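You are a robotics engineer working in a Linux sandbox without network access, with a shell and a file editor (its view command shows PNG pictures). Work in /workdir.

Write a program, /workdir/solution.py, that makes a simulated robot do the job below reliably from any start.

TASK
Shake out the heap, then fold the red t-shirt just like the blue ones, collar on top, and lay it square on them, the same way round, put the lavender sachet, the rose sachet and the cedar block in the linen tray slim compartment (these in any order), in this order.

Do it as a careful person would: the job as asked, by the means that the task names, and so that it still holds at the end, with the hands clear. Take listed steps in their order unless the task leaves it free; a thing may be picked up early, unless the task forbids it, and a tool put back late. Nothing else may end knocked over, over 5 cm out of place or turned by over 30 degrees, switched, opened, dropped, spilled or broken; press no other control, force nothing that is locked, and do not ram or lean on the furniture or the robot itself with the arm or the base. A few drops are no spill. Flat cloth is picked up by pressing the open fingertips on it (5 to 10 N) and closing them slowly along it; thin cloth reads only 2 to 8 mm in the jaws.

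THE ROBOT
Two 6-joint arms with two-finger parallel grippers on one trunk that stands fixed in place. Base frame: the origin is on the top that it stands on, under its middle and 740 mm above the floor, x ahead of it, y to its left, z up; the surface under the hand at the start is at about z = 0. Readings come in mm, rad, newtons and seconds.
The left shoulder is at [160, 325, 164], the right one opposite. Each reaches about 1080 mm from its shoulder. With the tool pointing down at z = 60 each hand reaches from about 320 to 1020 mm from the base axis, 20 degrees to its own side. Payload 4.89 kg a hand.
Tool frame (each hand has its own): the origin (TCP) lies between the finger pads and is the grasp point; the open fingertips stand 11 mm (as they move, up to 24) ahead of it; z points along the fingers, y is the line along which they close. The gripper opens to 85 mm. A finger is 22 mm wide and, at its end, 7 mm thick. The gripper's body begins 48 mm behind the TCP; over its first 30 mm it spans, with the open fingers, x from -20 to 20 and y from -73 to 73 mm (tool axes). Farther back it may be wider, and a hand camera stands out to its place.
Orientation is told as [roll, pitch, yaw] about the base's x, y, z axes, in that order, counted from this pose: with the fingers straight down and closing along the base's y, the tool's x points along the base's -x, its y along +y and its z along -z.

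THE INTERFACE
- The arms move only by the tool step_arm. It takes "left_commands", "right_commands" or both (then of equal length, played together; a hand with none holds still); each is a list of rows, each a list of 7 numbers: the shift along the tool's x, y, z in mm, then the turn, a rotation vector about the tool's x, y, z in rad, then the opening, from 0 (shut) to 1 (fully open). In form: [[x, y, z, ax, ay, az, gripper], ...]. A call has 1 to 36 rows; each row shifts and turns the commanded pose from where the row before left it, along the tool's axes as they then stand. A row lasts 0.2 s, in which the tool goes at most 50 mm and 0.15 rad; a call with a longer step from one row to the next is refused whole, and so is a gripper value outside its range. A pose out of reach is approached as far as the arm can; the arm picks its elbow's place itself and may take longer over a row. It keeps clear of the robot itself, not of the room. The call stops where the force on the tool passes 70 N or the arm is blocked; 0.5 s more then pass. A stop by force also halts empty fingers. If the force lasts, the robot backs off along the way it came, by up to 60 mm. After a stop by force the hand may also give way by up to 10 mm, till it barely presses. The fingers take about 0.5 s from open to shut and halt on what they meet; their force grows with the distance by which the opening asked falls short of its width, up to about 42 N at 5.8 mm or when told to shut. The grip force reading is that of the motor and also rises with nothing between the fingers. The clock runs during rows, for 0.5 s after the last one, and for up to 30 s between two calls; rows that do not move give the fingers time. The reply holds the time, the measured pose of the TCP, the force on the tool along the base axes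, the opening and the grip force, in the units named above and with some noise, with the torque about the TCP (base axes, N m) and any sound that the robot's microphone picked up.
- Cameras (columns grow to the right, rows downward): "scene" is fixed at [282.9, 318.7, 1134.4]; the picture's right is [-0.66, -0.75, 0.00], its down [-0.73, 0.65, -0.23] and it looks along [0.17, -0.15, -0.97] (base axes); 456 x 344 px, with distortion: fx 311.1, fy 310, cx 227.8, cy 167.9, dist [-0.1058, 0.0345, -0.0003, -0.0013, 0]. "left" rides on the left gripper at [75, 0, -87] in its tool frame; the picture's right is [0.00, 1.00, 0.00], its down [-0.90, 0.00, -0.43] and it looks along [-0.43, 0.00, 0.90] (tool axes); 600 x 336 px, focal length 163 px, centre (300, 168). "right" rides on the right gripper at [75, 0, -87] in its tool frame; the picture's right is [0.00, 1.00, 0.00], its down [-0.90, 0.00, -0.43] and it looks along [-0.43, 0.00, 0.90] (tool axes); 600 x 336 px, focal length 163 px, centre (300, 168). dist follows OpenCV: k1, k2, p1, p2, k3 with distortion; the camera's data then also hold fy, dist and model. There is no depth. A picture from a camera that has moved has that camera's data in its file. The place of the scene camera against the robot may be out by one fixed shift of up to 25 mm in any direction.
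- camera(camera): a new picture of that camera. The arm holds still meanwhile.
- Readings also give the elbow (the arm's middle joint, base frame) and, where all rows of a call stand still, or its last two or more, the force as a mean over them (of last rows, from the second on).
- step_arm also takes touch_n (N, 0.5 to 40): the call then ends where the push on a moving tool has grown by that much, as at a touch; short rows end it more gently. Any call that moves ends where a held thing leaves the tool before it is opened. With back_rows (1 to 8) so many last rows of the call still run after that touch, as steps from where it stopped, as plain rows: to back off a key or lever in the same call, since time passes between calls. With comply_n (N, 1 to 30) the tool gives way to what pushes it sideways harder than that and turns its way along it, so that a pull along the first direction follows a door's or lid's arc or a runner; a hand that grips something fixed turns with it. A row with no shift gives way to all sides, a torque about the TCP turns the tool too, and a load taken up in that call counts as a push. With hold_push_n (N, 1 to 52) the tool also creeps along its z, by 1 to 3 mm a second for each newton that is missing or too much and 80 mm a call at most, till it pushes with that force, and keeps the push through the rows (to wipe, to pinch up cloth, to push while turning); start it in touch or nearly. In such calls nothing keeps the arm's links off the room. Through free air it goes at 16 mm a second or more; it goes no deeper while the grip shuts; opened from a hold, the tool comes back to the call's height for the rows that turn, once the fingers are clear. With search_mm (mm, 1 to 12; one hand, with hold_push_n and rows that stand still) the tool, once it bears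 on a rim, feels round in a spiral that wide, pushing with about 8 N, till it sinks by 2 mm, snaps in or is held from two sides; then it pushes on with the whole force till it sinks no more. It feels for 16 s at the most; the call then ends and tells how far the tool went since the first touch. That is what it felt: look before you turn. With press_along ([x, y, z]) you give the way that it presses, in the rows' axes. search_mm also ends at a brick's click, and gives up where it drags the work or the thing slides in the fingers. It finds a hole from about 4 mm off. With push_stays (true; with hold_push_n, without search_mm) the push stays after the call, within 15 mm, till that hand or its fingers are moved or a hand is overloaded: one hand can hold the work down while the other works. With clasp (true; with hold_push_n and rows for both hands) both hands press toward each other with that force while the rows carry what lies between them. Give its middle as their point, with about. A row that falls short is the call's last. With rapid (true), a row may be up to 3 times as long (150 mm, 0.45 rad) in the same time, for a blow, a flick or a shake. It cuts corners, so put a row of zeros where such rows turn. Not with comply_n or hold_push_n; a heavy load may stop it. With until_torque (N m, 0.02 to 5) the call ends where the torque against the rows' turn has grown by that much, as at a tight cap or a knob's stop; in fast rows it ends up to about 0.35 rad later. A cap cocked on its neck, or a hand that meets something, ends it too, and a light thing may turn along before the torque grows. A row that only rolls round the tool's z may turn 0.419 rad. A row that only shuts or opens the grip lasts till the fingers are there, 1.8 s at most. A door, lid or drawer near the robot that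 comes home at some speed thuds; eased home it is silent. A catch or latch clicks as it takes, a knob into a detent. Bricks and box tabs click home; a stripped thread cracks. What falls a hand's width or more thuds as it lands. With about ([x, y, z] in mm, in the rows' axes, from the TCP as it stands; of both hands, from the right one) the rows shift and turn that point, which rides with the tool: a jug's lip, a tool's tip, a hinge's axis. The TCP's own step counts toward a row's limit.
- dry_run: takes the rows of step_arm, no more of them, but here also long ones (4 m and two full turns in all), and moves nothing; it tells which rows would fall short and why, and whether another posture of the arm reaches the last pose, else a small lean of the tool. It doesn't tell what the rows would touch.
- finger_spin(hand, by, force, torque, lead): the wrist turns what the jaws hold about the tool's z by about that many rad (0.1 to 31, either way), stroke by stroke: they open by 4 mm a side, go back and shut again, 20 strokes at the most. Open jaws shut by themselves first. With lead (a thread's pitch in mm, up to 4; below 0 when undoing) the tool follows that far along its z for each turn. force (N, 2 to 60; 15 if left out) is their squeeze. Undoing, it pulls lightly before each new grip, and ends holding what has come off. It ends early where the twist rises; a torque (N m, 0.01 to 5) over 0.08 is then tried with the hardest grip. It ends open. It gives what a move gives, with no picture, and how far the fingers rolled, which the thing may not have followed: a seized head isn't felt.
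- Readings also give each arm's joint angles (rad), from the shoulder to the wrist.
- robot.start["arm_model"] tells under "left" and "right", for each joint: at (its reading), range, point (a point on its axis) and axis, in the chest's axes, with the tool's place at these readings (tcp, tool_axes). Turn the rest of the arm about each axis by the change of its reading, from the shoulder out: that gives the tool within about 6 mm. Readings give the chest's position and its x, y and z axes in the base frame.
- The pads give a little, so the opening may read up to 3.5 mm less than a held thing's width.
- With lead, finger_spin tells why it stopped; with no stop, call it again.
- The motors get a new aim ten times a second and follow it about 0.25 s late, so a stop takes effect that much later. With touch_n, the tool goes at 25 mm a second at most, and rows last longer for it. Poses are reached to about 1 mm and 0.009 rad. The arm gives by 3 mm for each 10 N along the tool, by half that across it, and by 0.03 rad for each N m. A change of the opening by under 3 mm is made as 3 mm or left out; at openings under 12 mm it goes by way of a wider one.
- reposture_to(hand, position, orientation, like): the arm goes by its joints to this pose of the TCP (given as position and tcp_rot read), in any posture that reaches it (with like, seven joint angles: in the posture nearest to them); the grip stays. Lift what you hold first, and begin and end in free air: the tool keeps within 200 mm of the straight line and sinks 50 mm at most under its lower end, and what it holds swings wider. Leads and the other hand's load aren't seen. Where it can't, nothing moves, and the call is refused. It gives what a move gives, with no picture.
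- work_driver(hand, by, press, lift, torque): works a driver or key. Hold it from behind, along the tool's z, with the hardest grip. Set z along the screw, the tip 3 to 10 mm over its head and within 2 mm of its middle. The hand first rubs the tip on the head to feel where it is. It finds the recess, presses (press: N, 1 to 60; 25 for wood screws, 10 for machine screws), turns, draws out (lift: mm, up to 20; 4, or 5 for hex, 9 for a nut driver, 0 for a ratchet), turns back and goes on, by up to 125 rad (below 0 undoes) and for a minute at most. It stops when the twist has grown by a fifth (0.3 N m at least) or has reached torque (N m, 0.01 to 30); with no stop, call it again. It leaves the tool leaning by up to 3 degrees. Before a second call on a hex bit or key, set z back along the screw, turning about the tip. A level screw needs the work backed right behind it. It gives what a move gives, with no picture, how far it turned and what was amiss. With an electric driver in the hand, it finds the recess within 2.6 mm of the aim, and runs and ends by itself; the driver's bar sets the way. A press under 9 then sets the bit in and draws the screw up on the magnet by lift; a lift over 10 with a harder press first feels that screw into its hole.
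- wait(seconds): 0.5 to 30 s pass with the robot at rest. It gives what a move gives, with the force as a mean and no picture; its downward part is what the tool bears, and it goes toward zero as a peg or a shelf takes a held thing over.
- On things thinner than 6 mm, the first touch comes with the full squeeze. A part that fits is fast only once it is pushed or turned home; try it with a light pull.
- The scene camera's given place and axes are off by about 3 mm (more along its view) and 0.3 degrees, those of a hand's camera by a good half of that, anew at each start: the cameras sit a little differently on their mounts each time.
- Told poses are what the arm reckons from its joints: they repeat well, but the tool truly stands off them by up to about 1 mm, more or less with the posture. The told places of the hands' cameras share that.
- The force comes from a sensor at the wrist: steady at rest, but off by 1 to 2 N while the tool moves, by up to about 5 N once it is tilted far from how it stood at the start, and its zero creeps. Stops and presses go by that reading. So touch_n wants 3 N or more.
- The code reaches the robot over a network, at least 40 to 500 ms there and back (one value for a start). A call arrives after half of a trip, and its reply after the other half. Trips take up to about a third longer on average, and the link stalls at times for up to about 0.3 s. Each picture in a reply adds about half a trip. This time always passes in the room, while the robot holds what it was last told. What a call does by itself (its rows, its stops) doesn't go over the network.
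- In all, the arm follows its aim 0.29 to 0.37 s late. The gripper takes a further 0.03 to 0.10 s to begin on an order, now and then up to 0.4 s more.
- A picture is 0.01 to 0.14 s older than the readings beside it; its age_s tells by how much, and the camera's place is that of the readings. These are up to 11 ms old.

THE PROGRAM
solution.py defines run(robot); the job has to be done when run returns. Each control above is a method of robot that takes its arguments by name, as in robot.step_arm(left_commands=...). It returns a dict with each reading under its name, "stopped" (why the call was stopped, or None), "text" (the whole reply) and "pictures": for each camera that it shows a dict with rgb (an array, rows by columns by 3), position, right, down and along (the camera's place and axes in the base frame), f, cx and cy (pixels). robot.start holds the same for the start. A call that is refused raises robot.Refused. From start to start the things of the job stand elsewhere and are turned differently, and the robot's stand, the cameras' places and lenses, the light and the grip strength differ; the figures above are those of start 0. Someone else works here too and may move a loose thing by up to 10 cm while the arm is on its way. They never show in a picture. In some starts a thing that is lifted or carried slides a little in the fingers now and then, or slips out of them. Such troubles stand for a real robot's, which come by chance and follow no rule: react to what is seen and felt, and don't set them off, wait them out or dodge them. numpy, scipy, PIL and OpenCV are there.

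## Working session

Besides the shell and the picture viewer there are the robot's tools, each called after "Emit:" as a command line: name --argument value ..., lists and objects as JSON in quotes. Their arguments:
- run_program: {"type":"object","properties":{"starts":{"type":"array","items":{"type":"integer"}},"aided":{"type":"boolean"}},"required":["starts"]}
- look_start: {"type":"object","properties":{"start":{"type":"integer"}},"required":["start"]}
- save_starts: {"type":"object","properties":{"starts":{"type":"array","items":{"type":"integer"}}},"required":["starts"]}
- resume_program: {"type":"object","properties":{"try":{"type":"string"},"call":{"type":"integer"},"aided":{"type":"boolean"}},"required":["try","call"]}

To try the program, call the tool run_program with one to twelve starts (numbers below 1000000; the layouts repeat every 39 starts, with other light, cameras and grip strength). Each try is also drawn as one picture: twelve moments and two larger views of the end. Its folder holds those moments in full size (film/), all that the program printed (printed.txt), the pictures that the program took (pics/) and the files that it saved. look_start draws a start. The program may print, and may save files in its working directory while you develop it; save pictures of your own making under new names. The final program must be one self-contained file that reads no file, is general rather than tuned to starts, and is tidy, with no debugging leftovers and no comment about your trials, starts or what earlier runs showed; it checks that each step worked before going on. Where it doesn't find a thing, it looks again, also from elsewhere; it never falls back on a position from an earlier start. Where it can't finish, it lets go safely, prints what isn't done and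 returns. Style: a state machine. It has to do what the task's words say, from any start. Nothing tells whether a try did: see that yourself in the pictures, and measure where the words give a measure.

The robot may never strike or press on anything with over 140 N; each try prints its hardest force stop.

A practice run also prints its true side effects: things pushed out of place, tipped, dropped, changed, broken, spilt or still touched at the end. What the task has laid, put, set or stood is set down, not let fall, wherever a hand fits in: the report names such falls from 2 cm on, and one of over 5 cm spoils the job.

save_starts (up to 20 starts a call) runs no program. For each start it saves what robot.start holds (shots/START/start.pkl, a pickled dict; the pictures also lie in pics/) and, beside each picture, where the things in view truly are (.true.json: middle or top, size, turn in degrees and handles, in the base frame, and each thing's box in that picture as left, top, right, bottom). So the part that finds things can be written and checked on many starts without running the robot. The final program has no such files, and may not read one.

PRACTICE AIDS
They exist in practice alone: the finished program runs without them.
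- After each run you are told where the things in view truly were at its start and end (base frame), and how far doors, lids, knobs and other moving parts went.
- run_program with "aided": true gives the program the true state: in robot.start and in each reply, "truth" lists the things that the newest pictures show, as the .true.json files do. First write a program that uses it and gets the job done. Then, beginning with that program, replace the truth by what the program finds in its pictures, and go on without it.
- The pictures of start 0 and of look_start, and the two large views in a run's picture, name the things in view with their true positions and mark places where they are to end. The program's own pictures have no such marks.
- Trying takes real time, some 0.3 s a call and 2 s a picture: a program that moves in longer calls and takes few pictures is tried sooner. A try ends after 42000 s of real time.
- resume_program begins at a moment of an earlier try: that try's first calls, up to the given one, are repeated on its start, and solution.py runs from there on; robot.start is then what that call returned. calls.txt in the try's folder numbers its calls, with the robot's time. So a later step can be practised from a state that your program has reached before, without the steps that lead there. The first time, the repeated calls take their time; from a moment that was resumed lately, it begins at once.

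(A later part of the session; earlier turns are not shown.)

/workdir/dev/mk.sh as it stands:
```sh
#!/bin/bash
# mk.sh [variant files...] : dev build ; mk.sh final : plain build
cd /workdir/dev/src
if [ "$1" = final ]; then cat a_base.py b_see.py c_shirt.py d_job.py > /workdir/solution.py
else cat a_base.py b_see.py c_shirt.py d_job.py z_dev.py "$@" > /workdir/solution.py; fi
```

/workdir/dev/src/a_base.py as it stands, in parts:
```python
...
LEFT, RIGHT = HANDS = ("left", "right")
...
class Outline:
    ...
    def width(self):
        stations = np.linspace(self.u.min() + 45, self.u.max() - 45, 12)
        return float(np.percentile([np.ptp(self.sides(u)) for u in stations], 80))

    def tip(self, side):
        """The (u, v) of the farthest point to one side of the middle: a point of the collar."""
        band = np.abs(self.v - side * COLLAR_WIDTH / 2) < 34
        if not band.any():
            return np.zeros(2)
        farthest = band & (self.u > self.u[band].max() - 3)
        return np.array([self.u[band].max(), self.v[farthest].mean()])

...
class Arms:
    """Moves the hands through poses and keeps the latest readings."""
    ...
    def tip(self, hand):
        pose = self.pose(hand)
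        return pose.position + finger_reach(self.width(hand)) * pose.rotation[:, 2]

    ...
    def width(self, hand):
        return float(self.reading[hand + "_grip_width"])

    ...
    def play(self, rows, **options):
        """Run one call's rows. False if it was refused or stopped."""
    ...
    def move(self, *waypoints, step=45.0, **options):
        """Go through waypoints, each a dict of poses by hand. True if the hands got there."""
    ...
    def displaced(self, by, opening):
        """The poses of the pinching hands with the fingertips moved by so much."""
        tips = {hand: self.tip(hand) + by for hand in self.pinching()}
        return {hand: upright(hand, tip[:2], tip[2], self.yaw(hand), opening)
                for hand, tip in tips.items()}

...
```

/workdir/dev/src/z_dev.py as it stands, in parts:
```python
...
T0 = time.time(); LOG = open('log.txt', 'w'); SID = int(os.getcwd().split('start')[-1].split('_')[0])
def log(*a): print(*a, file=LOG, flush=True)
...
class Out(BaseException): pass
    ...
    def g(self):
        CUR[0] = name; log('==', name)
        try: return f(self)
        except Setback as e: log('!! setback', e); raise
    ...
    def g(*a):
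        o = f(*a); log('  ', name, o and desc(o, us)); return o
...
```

```bash
cd /workdir; cat dev/src/z_dev.py dev/src/x_r4.py; ls runs; ls runs/012*; ls dev; cat dev/stages.py; cat dev/m6.py
```

```text
# ================================================================ development only
import os, time, pickle
T0 = time.time(); LOG = open('log.txt', 'w'); SID = int(os.getcwd().split('start')[-1].split('_')[0])
def log(*a): print(*a, file=LOG, flush=True)
def fm(v): return str(np.round(v).astype(int).tolist()).replace(' ', '')
class Out(BaseException): pass
GUARD = 8000
CUR = ['start', 0]
def truth_line(T):
    out = []
    for t in T or []:
        if t['name'] == 'red t-shirt' and not CUR[0].startswith('stow'): out.append(f"oc{fm(t['own_corners'])} n{fm(t['neck'])} {t['lies_open']} z{t['top_z']}")
        if t['name'] in SMALL_THINGS and CUR[0].startswith('stow'): out.append(f"{t['name'][:3]}{fm(t['centre'])}y{t['yaw']:.0f}t{t['tilt']}")
    return ' '.join(out)
_play = Arms.play
def play(self, rows, **o):
    if time.time() - T0 > GUARD: raise Out
    ok = _play(self, rows, **o); r = self.reading
    extra = [l for l in r.get('text', '').split('\n') if not l.startswith(('time', 'left_', 'right_', 'chest', 'left joints', 'right joints'))]
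    log(f"  t{r['time']:.1f} R{time.time()-T0:.0f} n{len(next(iter(rows.values())))}", ','.join(o), *[f"{h[0]}{fm(self.tip(h))} F{fm(r[h+'_force'])} w{self.width(h)} g{r[h+'_grasp_force']}" for h in rows], '' if ok else 'NOTOK', ' '.join(extra)[:130])
    s = truth_line(r.get('truth'))
    if s: log('      ', s)
    return ok
Arms.play = play
def picture(self, hand):
    r = self.robot.camera(camera=hand); CUR[1] += 1
    pickle.dump({'pic': r['pictures'][hand], 'truth': r.get('truth')}, open(f'p{CUR[1]:02d}_{CUR[0]}_{hand}.pkl', 'wb'))
    log(f'   pic {CUR[1]} {hand}', truth_line(r.get('truth')) if CUR[0].startswith('stow') else '')
    return r['pictures'][hand]
Arms.picture = picture
def traced(name):
    f = getattr(Job, name)
    def g(self):
        CUR[0] = name; log('==', name)
        try: return f(self)
        except Setback as e: log('!! setback', e); raise
    setattr(Job, name, g)
_look = Job.look_at_shirt
def look_at_shirt(self, *a, **k):
    fresh = not self.shirt_pictures; s = _look(self, *a, **k)
    if fresh:
        v = PlanView(self.shirt_pictures, Frame((s.points.min(0) + s.points.max(0)) / 2), (260, 260), 6, 1.25)
        cv2.imwrite(f'v{CUR[1]:02d}_{CUR[0]}.png', v.rgb.clip(0, 255).astype('u1').transpose(1, 0, 2)[::-1, ::-1, ::-1])
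    return s
Job.look_at_shirt = look_at_shirt
_pop = Job.picture_of_pile
def picture_of_pile(self, *a):
    p = _pop(self, *a)
    if CUR[0] == 'square_up':
        v = PlanView([p], self.pile.frame, (208, 208), 58, 1.0); im = v.rgb.clip(0, 255).astype('u1').transpose(1, 0, 2)[::-1, ::-1, ::-1].copy()
        cv2.rectangle(im, (208 - 95, 208 - 115), (208 + 95, 208 + 115), (0, 255, 0), 1); cv2.imwrite(f'v{CUR[1]:02d}_{CUR[0]}.png', im)
    return p
Job.picture_of_pile = picture_of_pile
_las = Job.lies_as_seen
def lies_as_seen(self, hand, place, points, surface):
    p = self.arms.picture(hand); view = PlanView([p], Frame(place), (40, 40), surface + 6)
    d = (view.seen & (view.red != view.inside(view.contour(points)))).sum() / max(1, view.seen.sum()); log(f'   differs {d:.2f} seen {view.seen.mean():.2f}')
    return d < 0.35
Job.lies_as_seen = lies_as_seen
_oh = overhang
def overhang(o, p):
    e = _oh(o, p); log('   overhang', fm(e), 'size', round(o.length), round(o.width()), 'pile', round(p.length), round(p.width()), 'turn %.1f' % np.degrees(o.frame.angle - p.frame.angle)); return e
def desc(o, us): return 'ang %.1f' % np.degrees(o.frame.angle) + ' o' + fm(o.frame.origin) + ' tips' + fm([o.tip(1), o.tip(-1)]) + ' sides' + fm([o.sides(u) for u in us]) + ' len %.0f' % o.length
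def logged(name, us):
    f = globals()[name]
    def g(*a):
        o = f(*a); log('  ', name, o and desc(o, us)); return o
    globals()[name] = g
US = (15, 40, 120, 220, 290, 350, 380)
for _n in ('flat_shirt', 'half_folded', 'folded_strip'): logged(_n, US)
logged('open_hem', (25, 60, 100)); logged('folded_packet', (-95, -60, 0, 60, 95))
_sp = stray_part
def stray_part(o, side):
    g, e = _sp(o, side); log('   stray', side, round(e), fm(o.frame.local(g.origin))); return g, e
_run = run
def run(robot):
    for s in list(Step)[:-1]: traced(s.name.lower())
    try: _run(robot)
    except Out: log('guard')
    log('end')
VAR = {
 12: dict(k=0.4, fl=212), 13: dict(k=0.0, fl=212), 14: dict(k=0.4, fl=204), 15: dict(k=0.0, fl=204),
 16: dict(k=0.4, fl=212), 17: dict(k=0.4, fl=208),
 18: dict(k=0.4, fl=212, drop=('fold_right', RIGHT)), 19: dict(k=0.4, fl=204, drop=('fold_left', LEFT)),
 20: dict(k=0.4, fl=212, drop=('shake_out', RIGHT), stop=1), 21: dict(k=0.4, fl=212, drop=('shake_out', LEFT), stop=1),
 22: dict(k=0.4, fl=212, drop=('spread', RIGHT), stop=1), 23: dict(k=0.4, fl=212, flip=1, stop=1),
}.get(SID % 39, dict(k=0.4, fl=212))
log(VAR); SLEEVE_BIAS, FOLD_LENGTH = VAR['k'], VAR['fl']
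GUARD = 6000
def open_hand(arms, hand):
    VAR.pop('drop'); log('   FORCED SLIP', hand)
    arms.move({hand: shifted(arms.pose(hand), 0, 30)}); arms.move({hand: shifted(arms.pose(hand), [0, 0, 40], 30)}); arms.move({hand: shifted(arms.pose(hand), 0, 0)})
_carry = Job.carry
def carry(self, *w, **o):
    _carry(self, *w, **o)
    if VAR.get('drop', (0,))[0] == CUR[0]:
        open_hand(self.arms, VAR['drop'][1]); raise Setback('forced slip')
Job.carry = carry
_to = Job.turn_over
def turn_over(self, *a, **k):
    if VAR.get('drop', (0,))[0] == CUR[0]: open_hand(self.arms, VAR['drop'][1])
    _to(self, *a, **k)
Job.turn_over = turn_over
if VAR.get('stop'):
    def fold_side(self, *a): log('FLAT AND FACE DOWN'); raise Out
    Job.fold_side = fold_side
if VAR.get('flip'):
    _spread = Job.spread
    def spread(self): return self.turn_face_down() if VAR.pop('flip', 0) else _spread(self)
    Job.spread = spread
002_start1
004_start0
005_start0
005_start1
006_start0
006_start1
006_start12
006_start16
006_start2
006_start3
006_start4
006_start5
006_start6
006_start7
006_start8
006_start9
007_start0
007_start1
007_start2
008_start0
008_start1
008_start10
008_start13
008_start17
008_start2
008_start20
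008_start26
008_start3
008_start30
008_start7
008_start8
009_start14
009_start15
009_start19
009_start20
009_start23
009_start24
009_start3
009_start30
009_start33
009_start37
009_start6
009_start8
010_start40
010_start42
010_start43
010_start44
010_start46
010_start49
010_start51
010_start55
010_start57
010_start60
010_start63
010_start76
011_start78
011_start79
011_start80
011_start81
011_start82
011_start83
011_start84
011_start85
011_start86
011_start87
011_start88
011_start89
012_start100
012_start101
012_start90
012_start91
012_start92
012_start93
012_start94
012_start95
012_start96
012_start97
012_start98
012_start99
runs/012_start100:
calls.txt
film
film.png
log.txt
p01_survey_left.pkl
p02_survey_right.pkl
p03_shake_out_left.pkl
p04_shake_out_right.pkl
p05_shake_out_left.pkl
p06_shake_out_right.pkl
p07_spread_left.pkl
p08_spread_right.pkl
p09_spread_left.pkl
p10_spread_right.pkl
p11_spread_left.pkl
p12_spread_right.pkl
p13_spread_left.pkl
p14_spread_right.pkl
p15_fold_right_left.pkl
p16_fold_right_right.pkl
p17_spread_left.pkl
p18_spread_right.pkl
p19_fold_right_left.pkl
p20_fold_right_right.pkl
p21_turn_face_down_left.pkl
p22_turn_face_down_right.pkl
p23_spread_left.pkl
p24_spread_right.pkl
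p25_spread_left.pkl
p26_spread_right.pkl
p27_fold_right_left.pkl
p28_fold_right_right.pkl
p29_spread_left.pkl
p30_spread_right.pkl
p31_fold_right_left.pkl
p32_fold_right_right.pkl
pics
printed.txt
solution.py
v04_shake_out.png
v08_spread.png
v12_spread.png
v16_fold_right.png
v20_fold_right.png
v24_spread.png
v28_fold_right.png
v32_fold_right.png

runs/012_start101:
calls.txt
film
film.png
log.txt
p01_survey_left.pkl
p02_survey_right.pkl
p03_shake_out_left.pkl
p04_shake_out_right.pkl
p05_shake_out_left.pkl
p06_shake_out_right.pkl
p07_turn_face_down_left.pkl
p08_turn_face_down_right.pkl
p09_turn_face_down_left.pkl
p10_turn_face_down_right.pkl
p11_spread_left.pkl
p12_spread_right.pkl
p13_shake_out_left.pkl
p14_shake_out_right.pkl
p15_spread_left.pkl
p16_spread_right.pkl
p17_shake_out_left.pkl
p18_shake_out_right.pkl
p19_spread_left.pkl
p20_spread_right.pkl
p21_shake_out_left.pkl
p22_shake_out_right.pkl
p23_spread_left.pkl
p24_spread_right.pkl
p25_spread_left.pkl
p26_spread_right.pkl
p27_fold_right_left.pkl
p28_fold_right_right.pkl
p29_turn_face_down_left.pkl
p30_turn_face_down_right.pkl
p31_spread_left.pkl
p32_spread_right.pkl
p33_spread_left.pkl
p34_spread_right.pkl
p35_fold_right_left.pkl
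p36_fold_right_right.pkl
p37_shake_out_left.pkl
p38_shake_out_right.pkl
p39_shake_out_left.pkl
p40_shake_out_right.pkl
pics
printed.txt
solution.py
v04_shake_out.png
v08_turn_face_down.png
v12_spread.png
v16_spread.png
v20_spread.png
v24_spread.png
v28_fold_right.png
v32_spread.png
v36_fold_right.png
v38_shake_out.png

runs/012_start90:
calls.txt
film
film.png
log.txt
p01_survey_left.pkl
p02_survey_right.pkl
p03_shake_out_left.pkl
p04_shake_out_right.pkl
p05_shake_out_left.pkl
p06_shake_out_right.pkl
p07_shake_out_left.pkl
p08_shake_out_right.pkl
p09_shake_out_left.pkl
p10_shake_out_right.pkl
p11_shake_out_left.pkl
p12_shake_out_right.pkl
p13_shake_out_left.pkl
p14_shake_out_right.pkl
p15_shake_out_left.pkl
p16_shake_out_right.pkl
p17_shake_out_left.pkl
p18_shake_out_right.pkl
p19_shake_out_left.pkl
p20_shake_out_right.pkl
p21_shake_out_left.pkl
p22_shake_out_right.pkl
p23_shake_out_left.pkl
p24_shake_out_right.pkl
p25_shake_out_left.pkl
p26_shake_out_right.pkl
p27_shake_out_left.pkl
p28_shake_out_right.pkl
p29_shake_out_left.pkl
p30_shake_out_right.pkl
p31_spread_left.pkl
p32_spread_right.pkl
p33_shake_out_left.pkl
p34_shake_out_right.pkl
p35_spread_left.pkl
p36_spread_right.pkl
p37_spread_left.pkl
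p38_spread_right.pkl
p39_fold_right_left.pkl
p40_fold_right_right.pkl
p41_fold_right_left.pkl
p42_fold_right_right.pkl
p43_fold_left_left.pkl
p44_fold_left_right.pkl
p45_fold_left_left.pkl
p46_fold_left_right.pkl
p47_fold_hem_left.pkl
p48_fold_hem_right.pkl
p49_fold_hem_left.pkl
p50_fold_hem_right.pkl
p51_stack_left.pkl
p52_stack_left.pkl
p53_stack_right.pkl
p54_stack_left.pkl
p55_stack_right.pkl
pics
printed.txt
solution.py
v04_shake_out.png
v08_shake_out.png
v12_shake_out.png
v16_shake_out.png
v20_shake_out.png
v24_shake_out.png
v28_shake_out.png
v32_spread.png
v36_spread.png
v40_fold_right.png
v44_fold_left.png
v48_fold_hem.png
v53_stack.png

runs/012_start91:
calls.txt
film
film.png
log.txt
p01_survey_left.pkl
p02_survey_right.pkl
p03_shake_out_left.pkl
p04_shake_out_right.pkl
p05_shake_out_left.pkl
p06_shake_out_right.pkl
p07_spread_left.pkl
p08_spread_right.pkl
p09_spread_left.pkl
p10_spread_right.pkl
p11_fold_right_left.pkl
p12_fold_right_right.pkl
p13_fold_right_left.pkl
p14_fold_right_right.pkl
p15_fold_left_left.pkl
p16_fold_left_right.pkl
p17_fold_left_left.pkl
p18_fold_left_right.pkl
p19_fold_hem_left.pkl
p20_fold_hem_right.pkl
p21_fold_hem_left.pkl
p22_fold_hem_right.pkl
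p23_stack_left.pkl
p24_stack_left.pkl
p25_stack_right.pkl
p26_stack_left.pkl
p27_stack_right.pkl
p28_square_up_left.pkl
p29_stow_left.pkl
p30_stow_left.pkl
p31_stow_left.pkl
p32_stow_left.pkl
p33_stow_left.pkl
p34_stow_left.pkl
p35_stow_left.pkl
p36_stow_left.pkl
p37_stow_left.pkl
p38_stow_left.pkl
p39_stow_left.pkl
pics
printed.txt
solution.py
v04_shake_out.png
v08_spread.png
v12_fold_right.png
v16_fold_left.png
v20_fold_hem.png
v25_stack.png
v28_square_up.png

runs/012_start92:
calls.txt
film
film.png
log.txt
p01_survey_left.pkl
p02_survey_right.pkl
p03_shake_out_left.pkl
p04_shake_out_right.pkl
p05_shake_out_left.pkl
p06_shake_out_right.pkl
p07_spread_left.pkl
p08_spread_right.pkl
p09_spread_left.pkl
p10_spread_right.pkl
p11_fold_right_left.pkl
p12_fold_right_right.pkl
p13_fold_right_left.pkl
p14_fold_right_right.pkl
p15_fold_left_left.pkl
p16_fold_left_right.pkl
p17_fold_left_left.pkl
p18_fold_left_right.pkl
p19_fold_hem_left.pkl
p20_fold_hem_right.pkl
p21_fold_hem_left.pkl
p22_fold_hem_right.pkl
p23_stack_left.pkl
p24_stack_left.pkl
p25_stack_right.pkl
p26_stack_left.pkl
p27_stack_right.pkl
p28_square_up_left.pkl
p29_stow_left.pkl
p30_stow_left.pkl
p31_stow_left.pkl
p32_stow_left.pkl
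p33_stow_left.pkl
p34_stow_left.pkl
p35_stow_left.pkl
pics
printed.txt
solution.py
v04_shake_out.png
v08_spread.png
v12_fold_right.png
v16_fold_left.png
v20_fold_hem.png
v25_stack.png
v28_square_up.png

runs/012_start93:
calls.txt
film
film.png
log.txt
p01_survey_left.pkl
p02_survey_right.pkl
p03_shake_out_left.pkl
p04_shake_out_right.pkl
p05_shake_out_left.pkl
p06_shake_out_right.pkl
p07_spread_left.pkl
p08_spread_right.pkl
p09_spread_left.pkl
p10_spread_right.pkl
p11_fold_right_left.pkl
p12_fold_right_right.pkl
p13_fold_right_left.pkl
p14_fold_right_right.pkl
p15_fold_left_left.pkl
p16_fold_left_right.pkl
p17_fold_left_left.pkl
p18_fold_left_right.pkl
p19_fold_hem_left.pkl
p20_fold_hem_right.pkl
p21_fold_hem_left.pkl
p22_fold_hem_right.pkl
p23_stack_left.pkl
p24_stack_left.pkl
p25_stack_right.pkl
p26_stack_left.pkl
p27_stack_right.pkl
p28_square_up_left.pkl
p29_square_up_left.pkl
p30_square_up_right.pkl
p31_square_up_left.pkl
p32_square_up_left.pkl
p33_square_up_right.pkl
p34_square_up_left.pkl
p35_square_up_left.pkl
p36_square_up_right.pkl
pics
printed.txt
solution.py
v04_shake_out.png
v08_spread.png
v12_fold_right.png
v16_fold_left.png
v20_fold_hem.png
v25_stack.png
v28_square_up.png
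v31_square_up.png
v34_square_up.png

runs/012_start94:
calls.txt
film
film.png
log.txt
p01_survey_left.pkl
p02_survey_right.pkl
p03_shake_out_left.pkl
p04_shake_out_right.pkl
p05_shake_out_left.pkl
p06_shake_out_right.pkl
p07_spread_left.pkl
p08_spread_right.pkl
p09_spread_left.pkl
p10_spread_right.pkl
p11_fold_right_left.pkl
p12_fold_right_right.pkl
p13_fold_right_left.pkl
p14_fold_right_right.pkl
p15_fold_left_left.pkl
p16_fold_left_right.pkl
p17_fold_left_left.pkl
p18_fold_left_right.pkl
p19_fold_hem_left.pkl
p20_fold_hem_right.pkl
p21_fold_hem_left.pkl
p22_fold_hem_right.pkl
p23_stack_left.pkl
p24_stack_left.pkl
p25_stack_right.pkl
p26_stack_left.pkl
p27_stack_right.pkl
p28_square_up_left.pkl
p29_stow_left.pkl
p30_stow_left.pkl
p31_stow_left.pkl
p32_stow_left.pkl
p33_stow_left.pkl
p34_stow_left.pkl
p35_stow_left.pkl
p36_stow_left.pkl
p37_stow_left.pkl
pics
printed.txt
solution.py
v04_shake_out.png
v08_spread.png
v12_fold_right.png
v16_fold_left.png
v20_fold_hem.png
v25_stack.png
v28_square_up.png

runs/012_start95:
calls.txt
film
film.png
log.txt
p01_survey_left.pkl
p02_survey_right.pkl
p03_shake_out_left.pkl
p04_shake_out_right.pkl
p05_shake_out_left.pkl
p06_shake_out_right.pkl
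p07_spread_left.pkl
p08_spread_right.pkl
p09_spread_left.pkl
p10_spread_right.pkl
p11_fold_right_left.pkl
p12_fold_right_right.pkl
p13_fold_right_left.pkl
p14_fold_right_right.pkl
p15_fold_left_left.pkl
p16_fold_left_right.pkl
p17_fold_left_left.pkl
p18_fold_left_right.pkl
p19_fold_hem_left.pkl
p20_fold_hem_right.pkl
p21_fold_hem_left.pkl
p22_fold_hem_right.pkl
p23_stack_left.pkl
p24_stack_left.pkl
p25_stack_right.pkl
p26_stack_left.pkl
p27_stack_right.pkl
p28_square_up_left.pkl
p29_stow_left.pkl
p30_stow_left.pkl
p31_stow_left.pkl
p32_stow_left.pkl
p33_stow_left.pkl
p34_stow_left.pkl
p35_stow_left.pkl
pics
printed.txt
solution.py
v04_shake_out.png
v08_spread.png
v12_fold_right.png
v16_fold_left.png
v20_fold_hem.png
v25_stack.png
v28_square_up.png

runs/012_start96:
calls.txt
film
film.png
log.txt
p01_survey_left.pkl
p02_survey_right.pkl
p03_shake_out_left.pkl
p04_shake_out_right.pkl
p05_shake_out_left.pkl
p06_shake_out_right.pkl
p07_spread_left.pkl
p08_spread_right.pkl
p09_spread_left.pkl
p10_spread_right.pkl
p11_fold_right_left.pkl
p12_fold_right_right.pkl
p13_fold_right_left.pkl
p14_fold_right_right.pkl
p15_fold_left_left.pkl
p16_fold_left_right.pkl
p17_fold_left_right.pkl
p18_fold_left_left.pkl
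p19_fold_left_right.pkl
p20_fold_left_left.pkl
p21_fold_left_right.pkl
p22_fold_hem_left.pkl
p23_fold_hem_right.pkl
p24_fold_hem_left.pkl
p25_fold_hem_right.pkl
p26_stack_left.pkl
p27_stack_left.pkl
p28_stack_right.pkl
p29_stack_left.pkl
p30_stack_right.pkl
p31_square_up_left.pkl
p32_square_up_left.pkl
p33_square_up_right.pkl
p34_square_up_left.pkl
p35_shake_out_left.pkl
p36_shake_out_right.pkl
p37_shake_out_left.pkl
p38_shake_out_right.pkl
p39_shake_out_left.pkl
p40_shake_out_right.pkl
p41_shake_out_left.pkl
p42_shake_out_right.pkl
p43_shake_out_left.pkl
p44_shake_out_right.pkl
p45_shake_out_left.pkl
p46_shake_out_right.pkl
p47_shake_out_left.pkl
p48_shake_out_right.pkl
p49_shake_out_left.pkl
p50_shake_out_right.pkl
p51_shake_out_left.pkl
p52_shake_out_right.pkl
p53_shake_out_left.pkl
p54_shake_out_right.pkl
pics
printed.txt
solution.py
v04_shake_out.png
v08_spread.png
v12_fold_right.png
v16_fold_left.png
v19_fold_left.png
v23_fold_hem.png
v28_stack.png
v31_square_up.png
v34_square_up.png
v36_shake_out.png
v40_shake_out.png
v44_shake_out.png
v48_shake_out.png
v52_shake_out.png

runs/012_start97:
calls.txt
film
film.png
log.txt
p01_survey_left.pkl
p02_survey_right.pkl
p03_shake_out_left.pkl
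p04_shake_out_right.pkl
p05_shake_out_left.pkl
p06_shake_out_right.pkl
p07_spread_left.pkl
p08_spread_right.pkl
p09_spread_left.pkl
p10_spread_right.pkl
p11_fold_right_left.pkl
p12_fold_right_right.pkl
p13_fold_right_left.pkl
p14_fold_right_right.pkl
p15_fold_left_left.pkl
p16_fold_left_right.pkl
p17_fold_left_left.pkl
p18_fold_left_right.pkl
p19_fold_hem_left.pkl
p20_fold_hem_right.pkl
p21_fold_hem_left.pkl
p22_fold_hem_left.pkl
p23_fold_hem_right.pkl
p24_fold_hem_left.pkl
p25_fold_hem_right.pkl
p26_stack_left.pkl
p27_stack_left.pkl
p28_stack_right.pkl
p29_stack_left.pkl
p30_stack_right.pkl
p31_square_up_left.pkl
p32_square_up_left.pkl
p33_square_up_right.pkl
p34_square_up_left.pkl
p35_shake_out_left.pkl
p36_shake_out_right.pkl
p37_shake_out_left.pkl
p38_shake_out_right.pkl
p39_shake_out_left.pkl
p40_shake_out_right.pkl
p41_shake_out_left.pkl
p42_shake_out_right.pkl
p43_shake_out_left.pkl
p44_shake_out_right.pkl
p45_shake_out_left.pkl
p46_shake_out_right.pkl
p47_shake_out_left.pkl
p48_shake_out_right.pkl
p49_shake_out_left.pkl
p50_shake_out_right.pkl
pics
printed.txt
solution.py
v04_shake_out.png
v08_spread.png
v12_fold_right.png
v16_fold_left.png
v20_fold_hem.png
v23_fold_hem.png
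v28_stack.png
v31_square_up.png
v34_square_up.png
v36_shake_out.png
v40_shake_out.png
v44_shake_out.png
v48_shake_out.png

runs/012_start98:
calls.txt
film
film.png
log.txt
p01_survey_left.pkl
p02_survey_right.pkl
p03_shake_out_left.pkl
p04_shake_out_right.pkl
p05_shake_out_left.pkl
p06_shake_out_right.pkl
p07_shake_out_left.pkl
p08_shake_out_right.pkl
p09_shake_out_left.pkl
p10_shake_out_right.pkl
p11_shake_out_left.pkl
p12_shake_out_right.pkl
p13_shake_out_left.pkl
p14_shake_out_right.pkl
p15_shake_out_left.pkl
p16_shake_out_right.pkl
p17_spread_left.pkl
p18_spread_right.pkl
p19_spread_left.pkl
p20_spread_right.pkl
p21_fold_right_left.pkl
p22_fold_right_right.pkl
p23_spread_left.pkl
p24_spread_right.pkl
p25_fold_right_left.pkl
p26_fold_right_right.pkl
p27_shake_out_left.pkl
p28_shake_out_right.pkl
p29_spread_left.pkl
p30_spread_right.pkl
p31_spread_left.pkl
p32_spread_right.pkl
p33_fold_right_left.pkl
p34_fold_right_right.pkl
pics
printed.txt
solution.py
v04_shake_out.png
v08_shake_out.png
v12_shake_out.png
v14_shake_out.png
v18_spread.png
v22_fold_right.png
v26_fold_right.png
v30_spread.png
v34_fold_right.png

runs/012_start99:
calls.txt
film
film.png
log.txt
p01_survey_left.pkl
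p02_survey_right.pkl
p03_shake_out_left.pkl
p04_shake_out_right.pkl
p05_shake_out_left.pkl
p06_shake_out_right.pkl
p07_shake_out_left.pkl
p08_shake_out_right.pkl
p09_shake_out_left.pkl
p10_shake_out_right.pkl
p11_shake_out_left.pkl
p12_shake_out_right.pkl
p13_shake_out_left.pkl
p14_shake_out_right.pkl
p15_shake_out_left.pkl
p16_shake_out_right.pkl
p17_shake_out_left.pkl
p18_shake_out_right.pkl
p19_shake_out_left.pkl
p20_shake_out_right.pkl
p21_shake_out_left.pkl
p22_shake_out_right.pkl
p23_shake_out_left.pkl
p24_shake_out_right.pkl
pics
printed.txt
solution.py
v04_shake_out.png
v08_shake_out.png
v10_shake_out.png
v12_shake_out.png
v14_shake_out.png
v16_shake_out.png
v18_shake_out.png
v20_shake_out.png
v22_shake_out.png
v24_shake_out.png
e1.py
e2.py
e3.py
e4.py
e5.py
e6.py
geo.py
lib.py
load.txt
m5.py
m6.py
m7.py
mk.sh
mock.py
p1.py
p2.py
s2.py
s3.py
see.py
sheet.py
sheet0.png
sheet1.png
src
src_r3
stages.py
summ.py
t1.py
t2.py
t3.py
t4.py
t5.py
tsee.py
v.png
v1.png
import sys,cv2,numpy as np,os,glob
# usage: stages.py run 'starts' tile_px [max columns] [skip names]
run=sys.argv[1]; sts=sys.argv[2].split(','); px=int(sys.argv[3]); nc=int(sys.argv[4]) if len(sys.argv)>4 else 8
only=sys.argv[5].split(',') if len(sys.argv)>5 else None
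rows=[]
for s in sts:
    fs=sorted(glob.glob(f'/workdir/runs/{run}_start{s}/v*.png'),key=lambda f:int(os.path.basename(f)[1:].split('_')[0]))
    if only: fs=[f for f in fs if any(o in os.path.basename(f) for o in only)]
    else: fs=fs[1:]
    row=[]
    for f in fs[:nc]:
        t=cv2.resize(cv2.imread(f),(px,px),interpolation=cv2.INTER_AREA); cv2.putText(t,f'{s} {os.path.basename(f)[1:-4]}',(3,12),0,.42,(255,255,255),1); row.append(t)
    if only: rows+=row
    else: rows+=row+[np.zeros((px,px,3),'u1')]*(nc-len(row))
n=1920//px if only else nc
rows+=[np.zeros((px,px,3),'u1')]*(-len(rows)%n)
cv2.imwrite('/workdir/dev/v.png',np.vstack([np.hstack(rows[i:i+n]) for i in range(0,len(rows),n)]))
import sys;sys.path.insert(0,'/workdir/dev');from mock import *
half=np.array([(0,160),(260,160),(250,200),(330,205),(375,150),(398,90),(418,50),(403,0)],float);flat=np.vstack([half,half[::-1]*[1,-1]])
rect=lambda a,b,c,d:np.array([(a,c),(b,c),(b,d),(a,d)],float)
RED=(170,70,70)
for st in map(int,sys.argv[1:]):
    G=load(st);F=G['Frame'];CUR=G['CUR']
    def scene(m):
        m.relay=open('log.txt').read().count('== square_up')<2
        T=m.T;t=T[0];k=CUR[0];pile=[q for q in T if q['name']=='folded blue t-shirt' and q['centre'][2]>30]
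        P=F(pile[0]['centre'],np.radians(pile[0]['yaw']-90)) if pile else F((424,268),-.1)
        out=[(P.world(*np.array([(-110,-91),(-110,-45),(-99,-20),(-99,20),(-110,45),(-110,91),(110,91),(110,-91)]).T),38,(60,90,150))]
        yc=min(-140,P.world(np.array([-150,215]),-130)[:,1].min()-280);o=np.array([345,yc])
        oc=np.array(t['own_corners'])[2:,:2];Hh=F(oc.mean(0),G['bearing'](oc[1]-oc[0]))
        if k in('survey','shake_out'): p=Hh.world(*np.array([(-122,0),(-80,-70),(50,-85),(122,0),(90,50),(-70,60)]).T)
        elif k=='spread': p=rect(175,430,-156,156)+o
        elif k=='fold_right': p=flat+o
        elif k=='fold_left': p=np.vstack([half,[(418,-50),(398,-91),(0,-91)]])+o
        elif k=='fold_hem': p=np.array([(0,91),(398,91),(418,50),(403,0),(418,-50),(398,-91),(0,-91)])+o
        elif k=='stack': p=rect(195,407,-91,91)+o
        else: return out+[(P.world(*rect(-111+25*(m.relay),111+25*(m.relay),-91,91).T),60,RED)],T
        return out+[(p,5,RED)],T
    m=Mock(st,scene);G['Job'].stow=lambda s:G['Step'].DONE;G['run'](m)
    Po=G['Pose'];sp=lambda q:G['reach_to_spare'](q[0],Po(q[1],q[2],0))
    w=min(m.trace,key=sp);lo=min(m.trace,key=lambda q:q[1][2]);txt=open('log.txt').read()
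    print(st,round(m.t),round(sp(w)),w[0],w[1].round(),round(w[3]),'lowest',lo[1].round(),[l for l in txt.split('\n') if '!!' in l or 'None' in l])
```

```bash
cd /workdir; head -60 runs/012_start99/log.txt | cut -c1-260; cat dev/mock.py
```

```text
{'k': 0.4, 'fl': 212, 'drop': ('shake_out', 'left'), 'stop': 1}
== survey
  t2.4 R6 n8  l[479,299,438] F[0,0,0] w85.2 g0.0 r[410,-100,439] F[0,1,0] w85.2 g0.0  
       oc[[429,-46,1],[357,-37,1],[326,75,1],[387,-120,1]] n[275,9,5] 0.2 z111.0
   pic 1 left 
   pic 2 right 
== shake_out
  t5.8 R16 n12  l[352,77,321] F[0,0,1] w85.2 g0.1 r[351,-144,320] F[-1,0,0] w85.2 g0.1  
       oc[[429,-46,1],[357,-37,1],[326,75,1],[387,-120,1]] n[275,9,5] 0.2 z111.0
   pic 3 left 
   pic 4 right 
  t9.6 R29 n14  l[329,84,101] F[0,0,1] w30.0 g0.0 r[393,-134,100] F[-1,1,0] w30.0 g0.1  
       oc[[429,-46,1],[357,-37,1],[326,75,1],[387,-120,1]] n[275,9,5] 0.2 z111.0
   pic 5 left 
   differs 0.04 seen 1.00
   pic 6 right 
   differs 0.03 seen 1.00
  t11.2 R43 n3  l[328,84,8] F[0,0,1] w30.0 g0.0 r[395,-135,8] F[-1,1,0] w30.0 g0.1  
       oc[[429,-46,1],[357,-37,1],[326,74,1],[387,-120,1]] n[275,9,5] 0.21 z111.0
  t18.5 R250 n7 hold_push_n l[329,83,1] F[0,-1,8] w1.6 g36.7 r[395,-135,3] F[-2,2,8] w1.9 g35.9  
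       oc[[429,-47,1],[357,-37,1],[323,82,0],[390,-129,1]] n[275,9,5] 0.21 z109.0
  t21.6 R330 n12  l[362,-51,474] F[0,0,0] w1.6 g37.1 r[360,-273,474] F[0,1,-1] w1.9 g36.2  
       oc[[348,-274,144],[349,-117,164],[361,-42,468],[351,-285,462]] n[257,-115,299] 0.21 z483.0
   FORCED SLIP left
  t22.8 R353 n1  l[362,-51,474] F[0,0,0] w29.5 g0.1  
       oc[[297,-375,168],[447,-342,2],[372,-365,9],[354,-288,467]] n[286,-305,229] 0.13 z482.0
  t23.8 R369 n1  l[362,-50,514] F[0,0,0] w29.5 g0.1  
       oc[[323,-340,154],[428,-240,2],[366,-268,7],[356,-285,465]] n[274,-296,229] 0.13 z482.0
  t24.9 R389 n1  l[362,-50,513] F[0,0,0] w0.0 g29.9  
       oc[[307,-321,153],[426,-241,2],[376,-272,4],[355,-285,465]] n[272,-258,228] 0.12 z482.0
!! setback forced slip
  t29.3 R483 n18  l[789,-56,6] F[0,0,0] w0.0 g29.7 r[792,-275,10] F[-1,0,1] w1.9 g35.8  
       oc[[503,-377,4],[483,-241,1],[424,-260,1],[785,-289,7]] n[552,-200,21] 0.37 z50.0
  t30.4 R509 n1  l[790,-56,8] F[0,0,0] w37.9 g0.2 r[792,-275,11] F[0,0,0] w37.9 g0.1  
       oc[[503,-377,4],[482,-241,1],[424,-260,1],[787,-292,9]] n[551,-199,20] 0.37 z50.0
  t31.8 R515 n3  l[789,-55,130] F[0,0,0] w37.9 g0.0 r[793,-276,131] F[0,0,0] w37.9 g0.0  
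       oc[[503,-377,4],[482,-241,1],[424,-260,1],[787,-292,9]] n[551,-199,20] 0.37 z50.0
== shake_out
  t34.9 R522 n12  l[571,-55,321] F[0,0,0] w85.2 g0.1 r[570,-274,320] F[-1,0,-1] w85.2 g0.0  
       oc[[503,-377,4],[482,-241,1],[424,-260,1],[787,-292,9]] n[551,-199,20] 0.37 z50.0
   pic 7 left 
   pic 8 right 
  t41.3 R540 n28  l[382,-189,99] F[0,0,0] w29.2 g0.2 r[790,-270,98] F[0,0,-1] w29.2 g0.1  left hand out of reach, approached as far as the arm can: row 27 (row 27: the arm would meet the other arm; short by 17.0 mm and 0
       oc[[503,-377,4],[482,-241,1],[424,-260,1],[787,-292,9]] n[551,-199,20] 0.37 z50.0
!! setback the hands did not get above the shirt
  t42.5 R544 n1  l[382,-189,100] F[0,0,0] w37.9 g0.0 r[790,-269,99] F[0,0,-1] w37.9 g0.0  
       oc[[503,-377,4],[482,-241,1],[424,-260,1],[787,-292,9]] n[551,-199,20] 0.37 z50.0
  t43.4 R546 n1  l[382,-189,105] F[0,0,0] w37.9 g0.1 r[790,-270,130] F[0,1,0] w37.9 g0.0  left hand out of reach, approached as far as the arm can: row 1 (row 1: the arm would meet the other arm; short by 25.0 mm and 0.0
       oc[[503,-377,4],[482,-241,1],[424,-260,1],[787,-292,9]] n[551,-199,20] 0.37 z50.0
== shake_out
  t49.4 R559 n26  l[567,-158,320] F[0,0,0] w85.2 g0.1 r[565,-376,321] F[-1,0,0] w85.2 g0.1  
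       oc[[503,-377,4],[482,-241,1],[424,-260,1],[787,-292,9]] n[551,-199,20] 0.37 z50.0
   pic 9 left 
   pic 10 right 
  t55.7 R576 n27  l[381,-206,99] F[0,0,0] w30.4 g0.1 r[789,-316,99] F[0,0,0] w29.2 g0.1  left hand out of reach, approached as far as the arm can: row 26 (row 26: the arm would meet the other arm; short by 18.0 mm and 0
       oc[[503,-377,4],[482,-241,1],[424,-260,1],[787,-292,9]] n[551,-199,20] 0.37 z50.0
!! setback the hands did not get above the shirt
  t56.8 R580 n1  l[381,-206,100] F[0,1,0] w39.6 g0.0 r[789,-316,100] F[0,0,0] w37.9 g0.0  
       oc[[503,-377,4],[482,-241,1],[424,-260,1],[787,-292,9]] n[551,-199,20] 0.37 z50.0
  t57.8 R582 n1  l[381,-206,104] F[0,0,0] w39.6 g0.1 r[790,-315,131] F[0,1,0] w37.9 g0.0  left hand out of reach, approached as far as the arm can: row 1 (row 1: the arm would meet the other arm; short by 26.0 mm and 0.0
import sys,os,pickle,json,numpy as np,cv2,tempfile
from scipy.spatial.transform import Rotation as Rot
DOWN=np.diag([-1.,1.,-1.])
class Mock:
    class Refused(Exception): pass
    def __init__(s,start,scene):
        s.start=pickle.load(open(f'/workdir/shots/{start}/start.pkl','rb')); s.scene=scene
        s.T=json.load(open(f'/workdir/shots/{start}/pics/000_scene.true.json'))['things']; s.start['truth']=s.T
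        s.p={h:np.array(s.start[h+'_position']) for h in('left','right')}; s.R={h:DOWN.copy() for h in s.p}; s.g={h:1 for h in s.p}; s.t=0; s.ncam=0; s.trace=[]
    def reply(s,**k):
        d=dict(stopped=None,text='',time=s.t,pictures={},truth=s.scene(s)[1],**k)
        for h in s.p: d.update({h+'_position':s.p[h].tolist(),h+'_tcp_rot':Rot.from_matrix(s.R[h]@DOWN).as_euler('xyz').tolist(),h+'_force':[0,0,0],h+'_grip_width':max(3,s.g[h]*85),h+'_grasp_force':0})
        return d
    def step_arm(s,left_commands=None,right_commands=None,rapid=False,touch_n=None,**k):
        if left_commands and right_commands: assert len(left_commands)==len(right_commands)
        for h,rows in(('left',left_commands),('right',right_commands)):
            if not rows: continue
            assert 1<=len(rows)<=36; json.dumps(rows)
            for r in rows:
                assert np.linalg.norm(r[:3])<=(150 if rapid else 50) and np.linalg.norm(r[3:6])<=(.45 if rapid else .15) and 0<=r[6]<=1,r
                if touch_n and s.p['left'][1]-s.p['right'][1]>420: break
                s.p[h]=s.p[h]+s.R[h]@r[:3]; s.R[h]=s.R[h]@Rot.from_rotvec(r[3:6]).as_matrix(); s.g[h]=r[6]; s.trace.append((h,s.p[h],s.R[h],s.t))
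        s.t+=.8+.2*len(left_commands or right_commands); return s.reply()
    def wait(s,seconds): s.t+=seconds; return s.reply()
    def camera(s,camera):
        if camera=='scene': return dict(s.reply(),pictures=s.start['pictures'])
        s.ncam+=1; R=s.R[camera]; pos=s.p[camera]+R@[75,0,-87]; r,d,a=R@[0,1,0],R@[-.903,0,-.4298],R@[-.4298,0,.903]
        im=np.full((336,600,3),(190,140,80),'u1')
        for poly,z,col in s.scene(s)[0]:
            q=np.c_[poly,np.full(len(poly),z)]-pos; uv=np.c_[q@r/(q@a)*163+299.5,q@d/(q@a)*163+167.5]
            if (q@a).min()>10: cv2.fillPoly(im,[np.round(uv*16).astype('i4')],col,shift=4)
        return dict(s.reply(),pictures={camera:dict(rgb=im,position=pos,right=r,down=d,along=a,f=163.,cx=300.,cy=168.)})
def load(start):
    d=f'/tmp/mock_start{start}'; os.makedirs(d,exist_ok=True); os.chdir(d); G={}; exec(open('/workdir/solution.py').read(),G); return G
```

```bash
cd /workdir; grep -n "NOTOK\|!!" runs/012_start98/log.txt | cut -c1-300; sed -n 1,30p runs/012_start99/calls.txt | cut -c1-250; python3 dev/stages.py 012 99,98 380 5 shake_out
```

```text
31:!! setback forced slip
53:!! setback the pinch did not catch the cloth
65:!! setback the hands did not get above the shirt
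87:  t91.6 R1246 n5 touch_n l[362,-61,473] F[0,-1,-1] w3.3 g38.8 r[361,-242,475] F[0,2,0] w2.3 g38.5 NOTOK stopped in row 1 (left hand): the force on the tool changed by as much as was asked; the commanded pose now lies on the row's line
127:!! setback the shirt does not lie flat
160:!! setback the shirt does not lie flat
178:  t199.9 R3448 n2 touch_n l[360,90,474] F[0,-3,-1] w2.6 g38.4 r[361,-399,475] F[0,2,0] w2.3 g38.8 NOTOK stopped in row 1 (left hand): the force on the tool changed by as much as was asked; the commanded pose now lies on the row's line
204:  t223.0 R3906 n1 touch_n l[360,-8,475] F[0,-2,-1] w3.6 g33.8 r[360,-297,476] F[0,2,0] w3.6 g29.6 NOTOK stopped in row 1 (left hand): the force on the tool changed by as much as was asked; the commanded pose now lies on the row's line
1 2.4 s step_arm
2 2.4 s camera
3 2.5 s camera
4 5.8 s step_arm
5 5.8 s camera
6 5.9 s camera
7 9.6 s step_arm
8 9.7 s camera
9 9.8 s camera
10 11.2 s step_arm
11 18.5 s step_arm
12 21.6 s step_arm
13 22.8 s step_arm
14 23.8 s step_arm
15 24.9 s step_arm
16 29.3 s step_arm
17 30.4 s step_arm
18 31.8 s step_arm
19 34.9 s step_arm
20 35.0 s camera
21 35.1 s camera
22 41.3 s step_arm
23 42.5 s step_arm
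24 43.4 s step_arm
25 49.4 s step_arm
26 49.5 s camera
27 49.5 s camera
28 55.7 s step_arm
29 56.8 s step_arm
30 57.8 s step_arm
```

```bash
cd /workdir; cat > dev/w1.py <<'E'
import re,glob,sys
for f in sorted(glob.glob('runs/01[12]_start*/log.txt')):
    L=[l for l in open(f) if l.startswith(('  t','==','!!'))]; step=''
    for i,l in enumerate(L):
        if l.startswith('=='): step=l[3:].strip()
        if 'hold_push_n' in l:
            for h in 'lr':
                m=re.search(r' '+h+r'\[[^\]]*\] F\[[^\]]*\] w([\d.]+) g([\d.-]+)',l)
                if m and float(m[2])<12:
                    seq=[]
                    for k in L[i:i+6]:
                        mm=re.search(r' '+h+r'\[[^\]]*\] F\[[^\]]*\] w([\d.]+) g([\d.-]+)',k)
                        if not mm or float(mm[1])>30: break
                        seq.append(mm[1]+'/'+mm[2]+('T' if 'touch_n' in k else ''))
                    print(f[5:17],step[:9],h,' '.join(seq))
E
python3 dev/w1.py | head -90
```

```text
011_start78/ spread r 8.8/3.8 3.2/18.5 3.2/17.7T 3.2/17.4 2.9/17.5
011_start78/ fold_hem l 8.8/3.7 4.0/21.1
011_start78/ fold_hem r 8.1/2.8 4.0/20.6
011_start80/ shake_out r 7.1/4.8 4.8/31.6 4.8/32.3T 4.8/31.8 4.8/31.7
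011_start80/ spread l 5.6/5.3 3.6/31.9 3.6/31.6T 3.6/32.1 3.2/31.9
011_start80/ spread r 6.4/3.6 3.6/31.2 3.6/32.2T 3.6/32.0 3.2/31.9
011_start80/ fold_righ r 3.6/4.1 3.6/3.8
011_start80/ fold_hem l 6.9/4.7 2.4/31.9
011_start81/ shake_out r 2.5/9.8 2.5/10.1 2.5/10.1T 2.5/10.4 2.5/10.2
011_start81/ spread r 8.5/3.0 4.5/21.2 4.5/21.6T 4.5/22.0 4.0/20.5
011_start81/ fold_left l 8.5/3.2 3.2/17.6
011_start81/ square_up l 8.0/11.7 7.5/10.3 7.5/11.0 8.0/10.5
011_start81/ square_up r 6.5/11.0 6.5/10.3 6.5/10.8 6.5/10.6
011_start82/ shake_out r 5.2/7.4 4.8/6.2 5.2/7.1T 4.8/6.5 4.8/7.1
011_start82/ spread r 6.0/3.9 2.4/33.1 2.4/32.9T 2.4/32.8 2.4/32.8
011_start82/ fold_righ l 5.6/6.0 4.8/3.5
011_start83/ shake_out r 7.1/4.5 6.5/2.4 0.0/15.1T 0.0/15.0
011_start84/ fold_hem l 5.2/10.1 4.8/8.3
011_start88/ shake_out l 6.8/3.6 2.4/31.4 2.4/31.7T 2.4/31.6 2.4/31.6
011_start88/ fold_righ l 5.5/3.8 3.3/33.0
011_start89/ shake_out r 5.1/4.3 3.3/33.5 3.6/33.3T 3.3/33.9 3.3/33.6
011_start89/ spread l 6.3/3.3 3.3/33.4 3.3/34.0T 3.3/34.1 3.3/33.1
011_start89/ fold_righ l 5.1/4.0 3.3/33.6
012_start100 spread l 6.4/5.0 3.6/24.0
012_start100 spread r 7.2/3.4 3.6/24.1 29.6/0.0 29.6/0.0 0.0/19.3
012_start100 spread l 8.1/2.1 3.2/17.1 3.2/16.9T 3.2/17.1 3.2/16.7
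012_start100 spread l 6.0/3.4 2.9/23.8 2.9/23.7T 2.9/23.5 2.3/23.8
012_start100 turn_face l 5.6/3.5 2.3/23.9 2.3/23.9T 2.3/23.6 2.3/23.9
012_start100 spread r 6.8/2.7 3.2/23.3 3.2/23.9T 3.2/24.1 2.9/24.2
012_start100 spread l 6.4/2.7 3.6/23.8 3.6/23.9T 3.6/23.6 3.2/24.3
012_start101 shake_out l 5.7/2.6 2.9/20.3 2.9/21.3T 2.9/20.2 2.9/21.1
012_start101 turn_face l 6.0/5.5 3.6/20.9 3.6/21.1T
012_start101 turn_face r 7.3/4.5 6.5/3.2 0.0/16.6T
012_start101 shake_out l 4.4/3.3 2.9/20.8 2.9/20.7T 2.9/20.3 2.9/20.7
012_start101 shake_out r 5.2/5.1 3.9/2.8 4.4/3.8T 3.9/3.0 3.9/2.4
012_start101 shake_out l 4.4/3.8 3.9/2.3 4.4/2.9T 3.9/2.9 3.9/3.1
012_start101 shake_out l 6.0/2.2 2.9/21.2 2.9/21.0T 2.9/21.1 2.9/20.9
012_start101 spread l 6.8/4.0 3.6/20.7 3.6/21.1T 3.6/21.3 3.1/20.8
012_start101 turn_face l 5.7/3.2 5.2/3.0 5.2/2.3T 5.2/2.3 5.7/3.4
012_start101 turn_face r 6.5/1.9 2.9/20.7 2.9/20.9T 2.9/20.9 2.9/20.9
012_start101 spread l 6.8/4.8 6.0/2.8 6.0/3.4T 6.0/3.4 3.6/20.5
012_start101 spread r 6.5/2.9 5.7/2.0 5.7/1.9T 5.7/2.5 3.6/20.7
012_start101 shake_out l 4.4/2.0
012_start101 shake_out r 5.2/4.2
012_start90/ shake_out r 4.4/7.2
012_start90/ shake_out r 7.0/1.6 1.5/17.5 1.5/17.8T 1.5/17.2 1.5/17.9
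012_start90/ spread l 8.1/2.6 3.3/19.0 3.3/19.6T 3.3/19.0 3.0/18.2
012_start90/ spread r 7.0/3.4 3.7/21.1 3.7/21.3T 3.7/21.0 3.3/21.4
012_start90/ fold_righ l 7.8/2.4 4.8/20.9
012_start90/ fold_righ r 8.1/2.5 3.7/16.4
012_start90/ fold_left l 8.1/2.2 2.2/16.2
012_start90/ fold_left r 8.9/2.1 4.1/17.1
012_start90/ fold_hem l 7.8/3.6 4.4/21.5
012_start91/ fold_righ r 9.0/4.4 3.2/22.8
012_start92/ spread l 8.5/3.8 4.4/20.1 4.4/20.4T 4.4/20.8 4.1/19.1
012_start92/ fold_hem l 8.9/2.4 4.1/19.2
012_start92/ fold_hem r 8.5/4.7 2.2/17.9
012_start93/ spread l 6.8/4.3 3.6/39.0 3.6/38.5T 3.6/38.4 3.2/38.1
012_start93/ fold_righ l 5.6/5.6 5.2/4.4
012_start94/ spread l 5.9/4.3 3.6/39.3 3.6/39.1T 3.6/38.9 3.3/38.9
012_start94/ spread r 5.6/5.1 3.6/38.6 3.6/38.7T 3.6/38.7 3.3/38.2
012_start94/ fold_righ r 5.3/5.1 3.6/39.2
012_start94/ fold_left l 3.6/4.9 2.3/39.0
012_start95/ shake_out l 4.4/3.1 2.5/22.5 2.5/22.8T 2.5/22.6 2.5/23.1
012_start95/ fold_righ l 7.2/2.9 3.6/23.1
012_start95/ fold_righ r 6.8/2.8 4.0/22.7
012_start95/ fold_left l 8.0/3.4 3.2/20.1
012_start95/ fold_left r 5.5/3.2 2.9/22.9
012_start95/ fold_hem l 8.0/2.7 2.5/19.5
012_start95/ fold_hem r 7.2/3.3 2.9/22.2
012_start96/ spread l 7.7/2.2 2.4/18.2 2.4/18.1T 2.4/17.8 2.4/18.2
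012_start96/ fold_left l 8.4/3.3 3.1/18.1
012_start96/ fold_hem l 6.7/3.0 4.1/22.8
012_start96/ stack r 6.5/10.5 4.8/23.2 4.3/23.0 4.3/23.1
012_start96/ shake_out r 1.9/3.9
012_start97/ spread l 7.0/2.3 3.1/24.0 3.1/23.6T 3.1/23.3 2.7/23.1
012_start97/ spread r 5.5/4.4 5.1/3.1 5.1/3.4T 5.1/3.5 3.5/26.9
012_start97/ fold_hem l 8.2/3.5 2.3/20.1
012_start97/ fold_hem r 6.6/3.4 2.7/27.4
012_start97/ shake_out r 3.1/8.1
012_start98/ spread r 5.6/4.8 3.3/38.9 3.3/39.0T 3.3/38.6 3.3/38.8
012_start98/ spread l 5.9/5.3 3.6/39.3 3.6/39.0T 3.6/38.8 3.3/38.5
```

View /workdir/runs/012_start90/v04_shake_out.png

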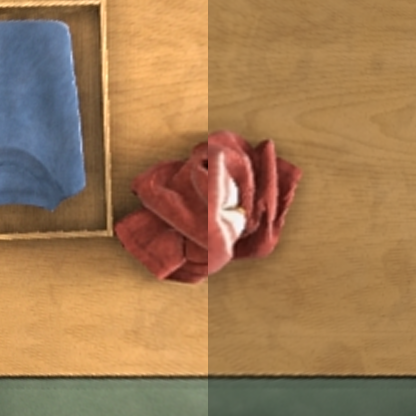

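```bash
cd /workdir; head -16 runs/011_start83/calls.txt; grep "^  t" runs/011_start83/log.txt | head -9 | cut -c1-200
cat > dev/src/x_weak.py <<'E'
def run(robot):
    a = Arms(robot); a.opening = {h: 0 for h in HANDS}
    def show(k): print(k, a.reading['time'], [(a.width(h), a.reading[h + '_grasp_force'], round(a.tip(h)[2], 1), a.reading[h + '_force'][2]) for h in HANDS], round(time.time() - T0))
    show('start')
    a.play({RIGHT: [[0] * 7]}); show('shut again')
    a.play({RIGHT: [[0] * 6 + [0.03], [0] * 7]}); show('0.03, shut')
    a.play({RIGHT: [[0] * 6 + [0.15], [0] * 7]}); show('0.15, shut')
    a.move(a.displaced([0, 0, 40], 0)); show('lift')
E
dev/mk.sh x_weak.py
```

```text
1 2.0 s step_arm
2 2.1 s camera
3 2.4 s camera
4 5.7 s step_arm
5 5.9 s camera
6 6.1 s camera
7 10.3 s step_arm
8 10.5 s camera
9 10.7 s camera
10 12.2 s step_arm
11 19.9 s step_arm
12 23.5 s step_arm
13 29.0 s step_arm
14 30.8 s step_arm
15 33.4 s step_arm
16 37.9 s step_arm
  t2.0 R6 n6  l[480,300,439] F[0,1,0] w85.2 g0.1 r[410,-100,439] F[0,0,0] w85.2 g0.1  
  t5.7 R17 n12  l[408,213,321] F[1,0,0] w85.2 g0.0 r[408,-7,320] F[0,0,0] w85.2 g0.1  
  t10.3 R33 n16  l[371,194,100] F[0,0,1] w34.1 g0.1 r[464,28,100] F[0,0,0] w34.4 g0.1  
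  t12.2 R64 n3  l[371,194,9] F[0,0,0] w34.1 g0.1 r[465,26,9] F[0,0,1] w34.4 g0.1  
  t19.9 R461 n7 hold_push_n l[372,194,3] F[0,-1,8] w4.3 g20.9 r[465,27,6] F[-1,2,7] w7.1 g4.5  
  t23.5 R759 n13  l[362,-47,472] F[0,0,-1] w4.0 g20.7 r[360,-236,473] F[0,0,-1] w6.5 g2.4  
  t29.0 R1159 n5 touch_n l[362,64,475] F[-1,-1,-1] w4.0 g20.6 r[360,-345,475] F[0,0,1] w0.0 g15.1 NOTOK stopped in row 3 (right hand): the held thing left the tool; the commanded pose is now the measu
  t30.8 R1242 n5 rapid l[320,57,476] F[0,1,-1] w4.0 g20.7 r[321,-337,476] F[0,0,0] w0.0 g15.0  
  t33.4 R1409 n9  l[319,58,111] F[0,0,0] w4.0 g20.6  
```

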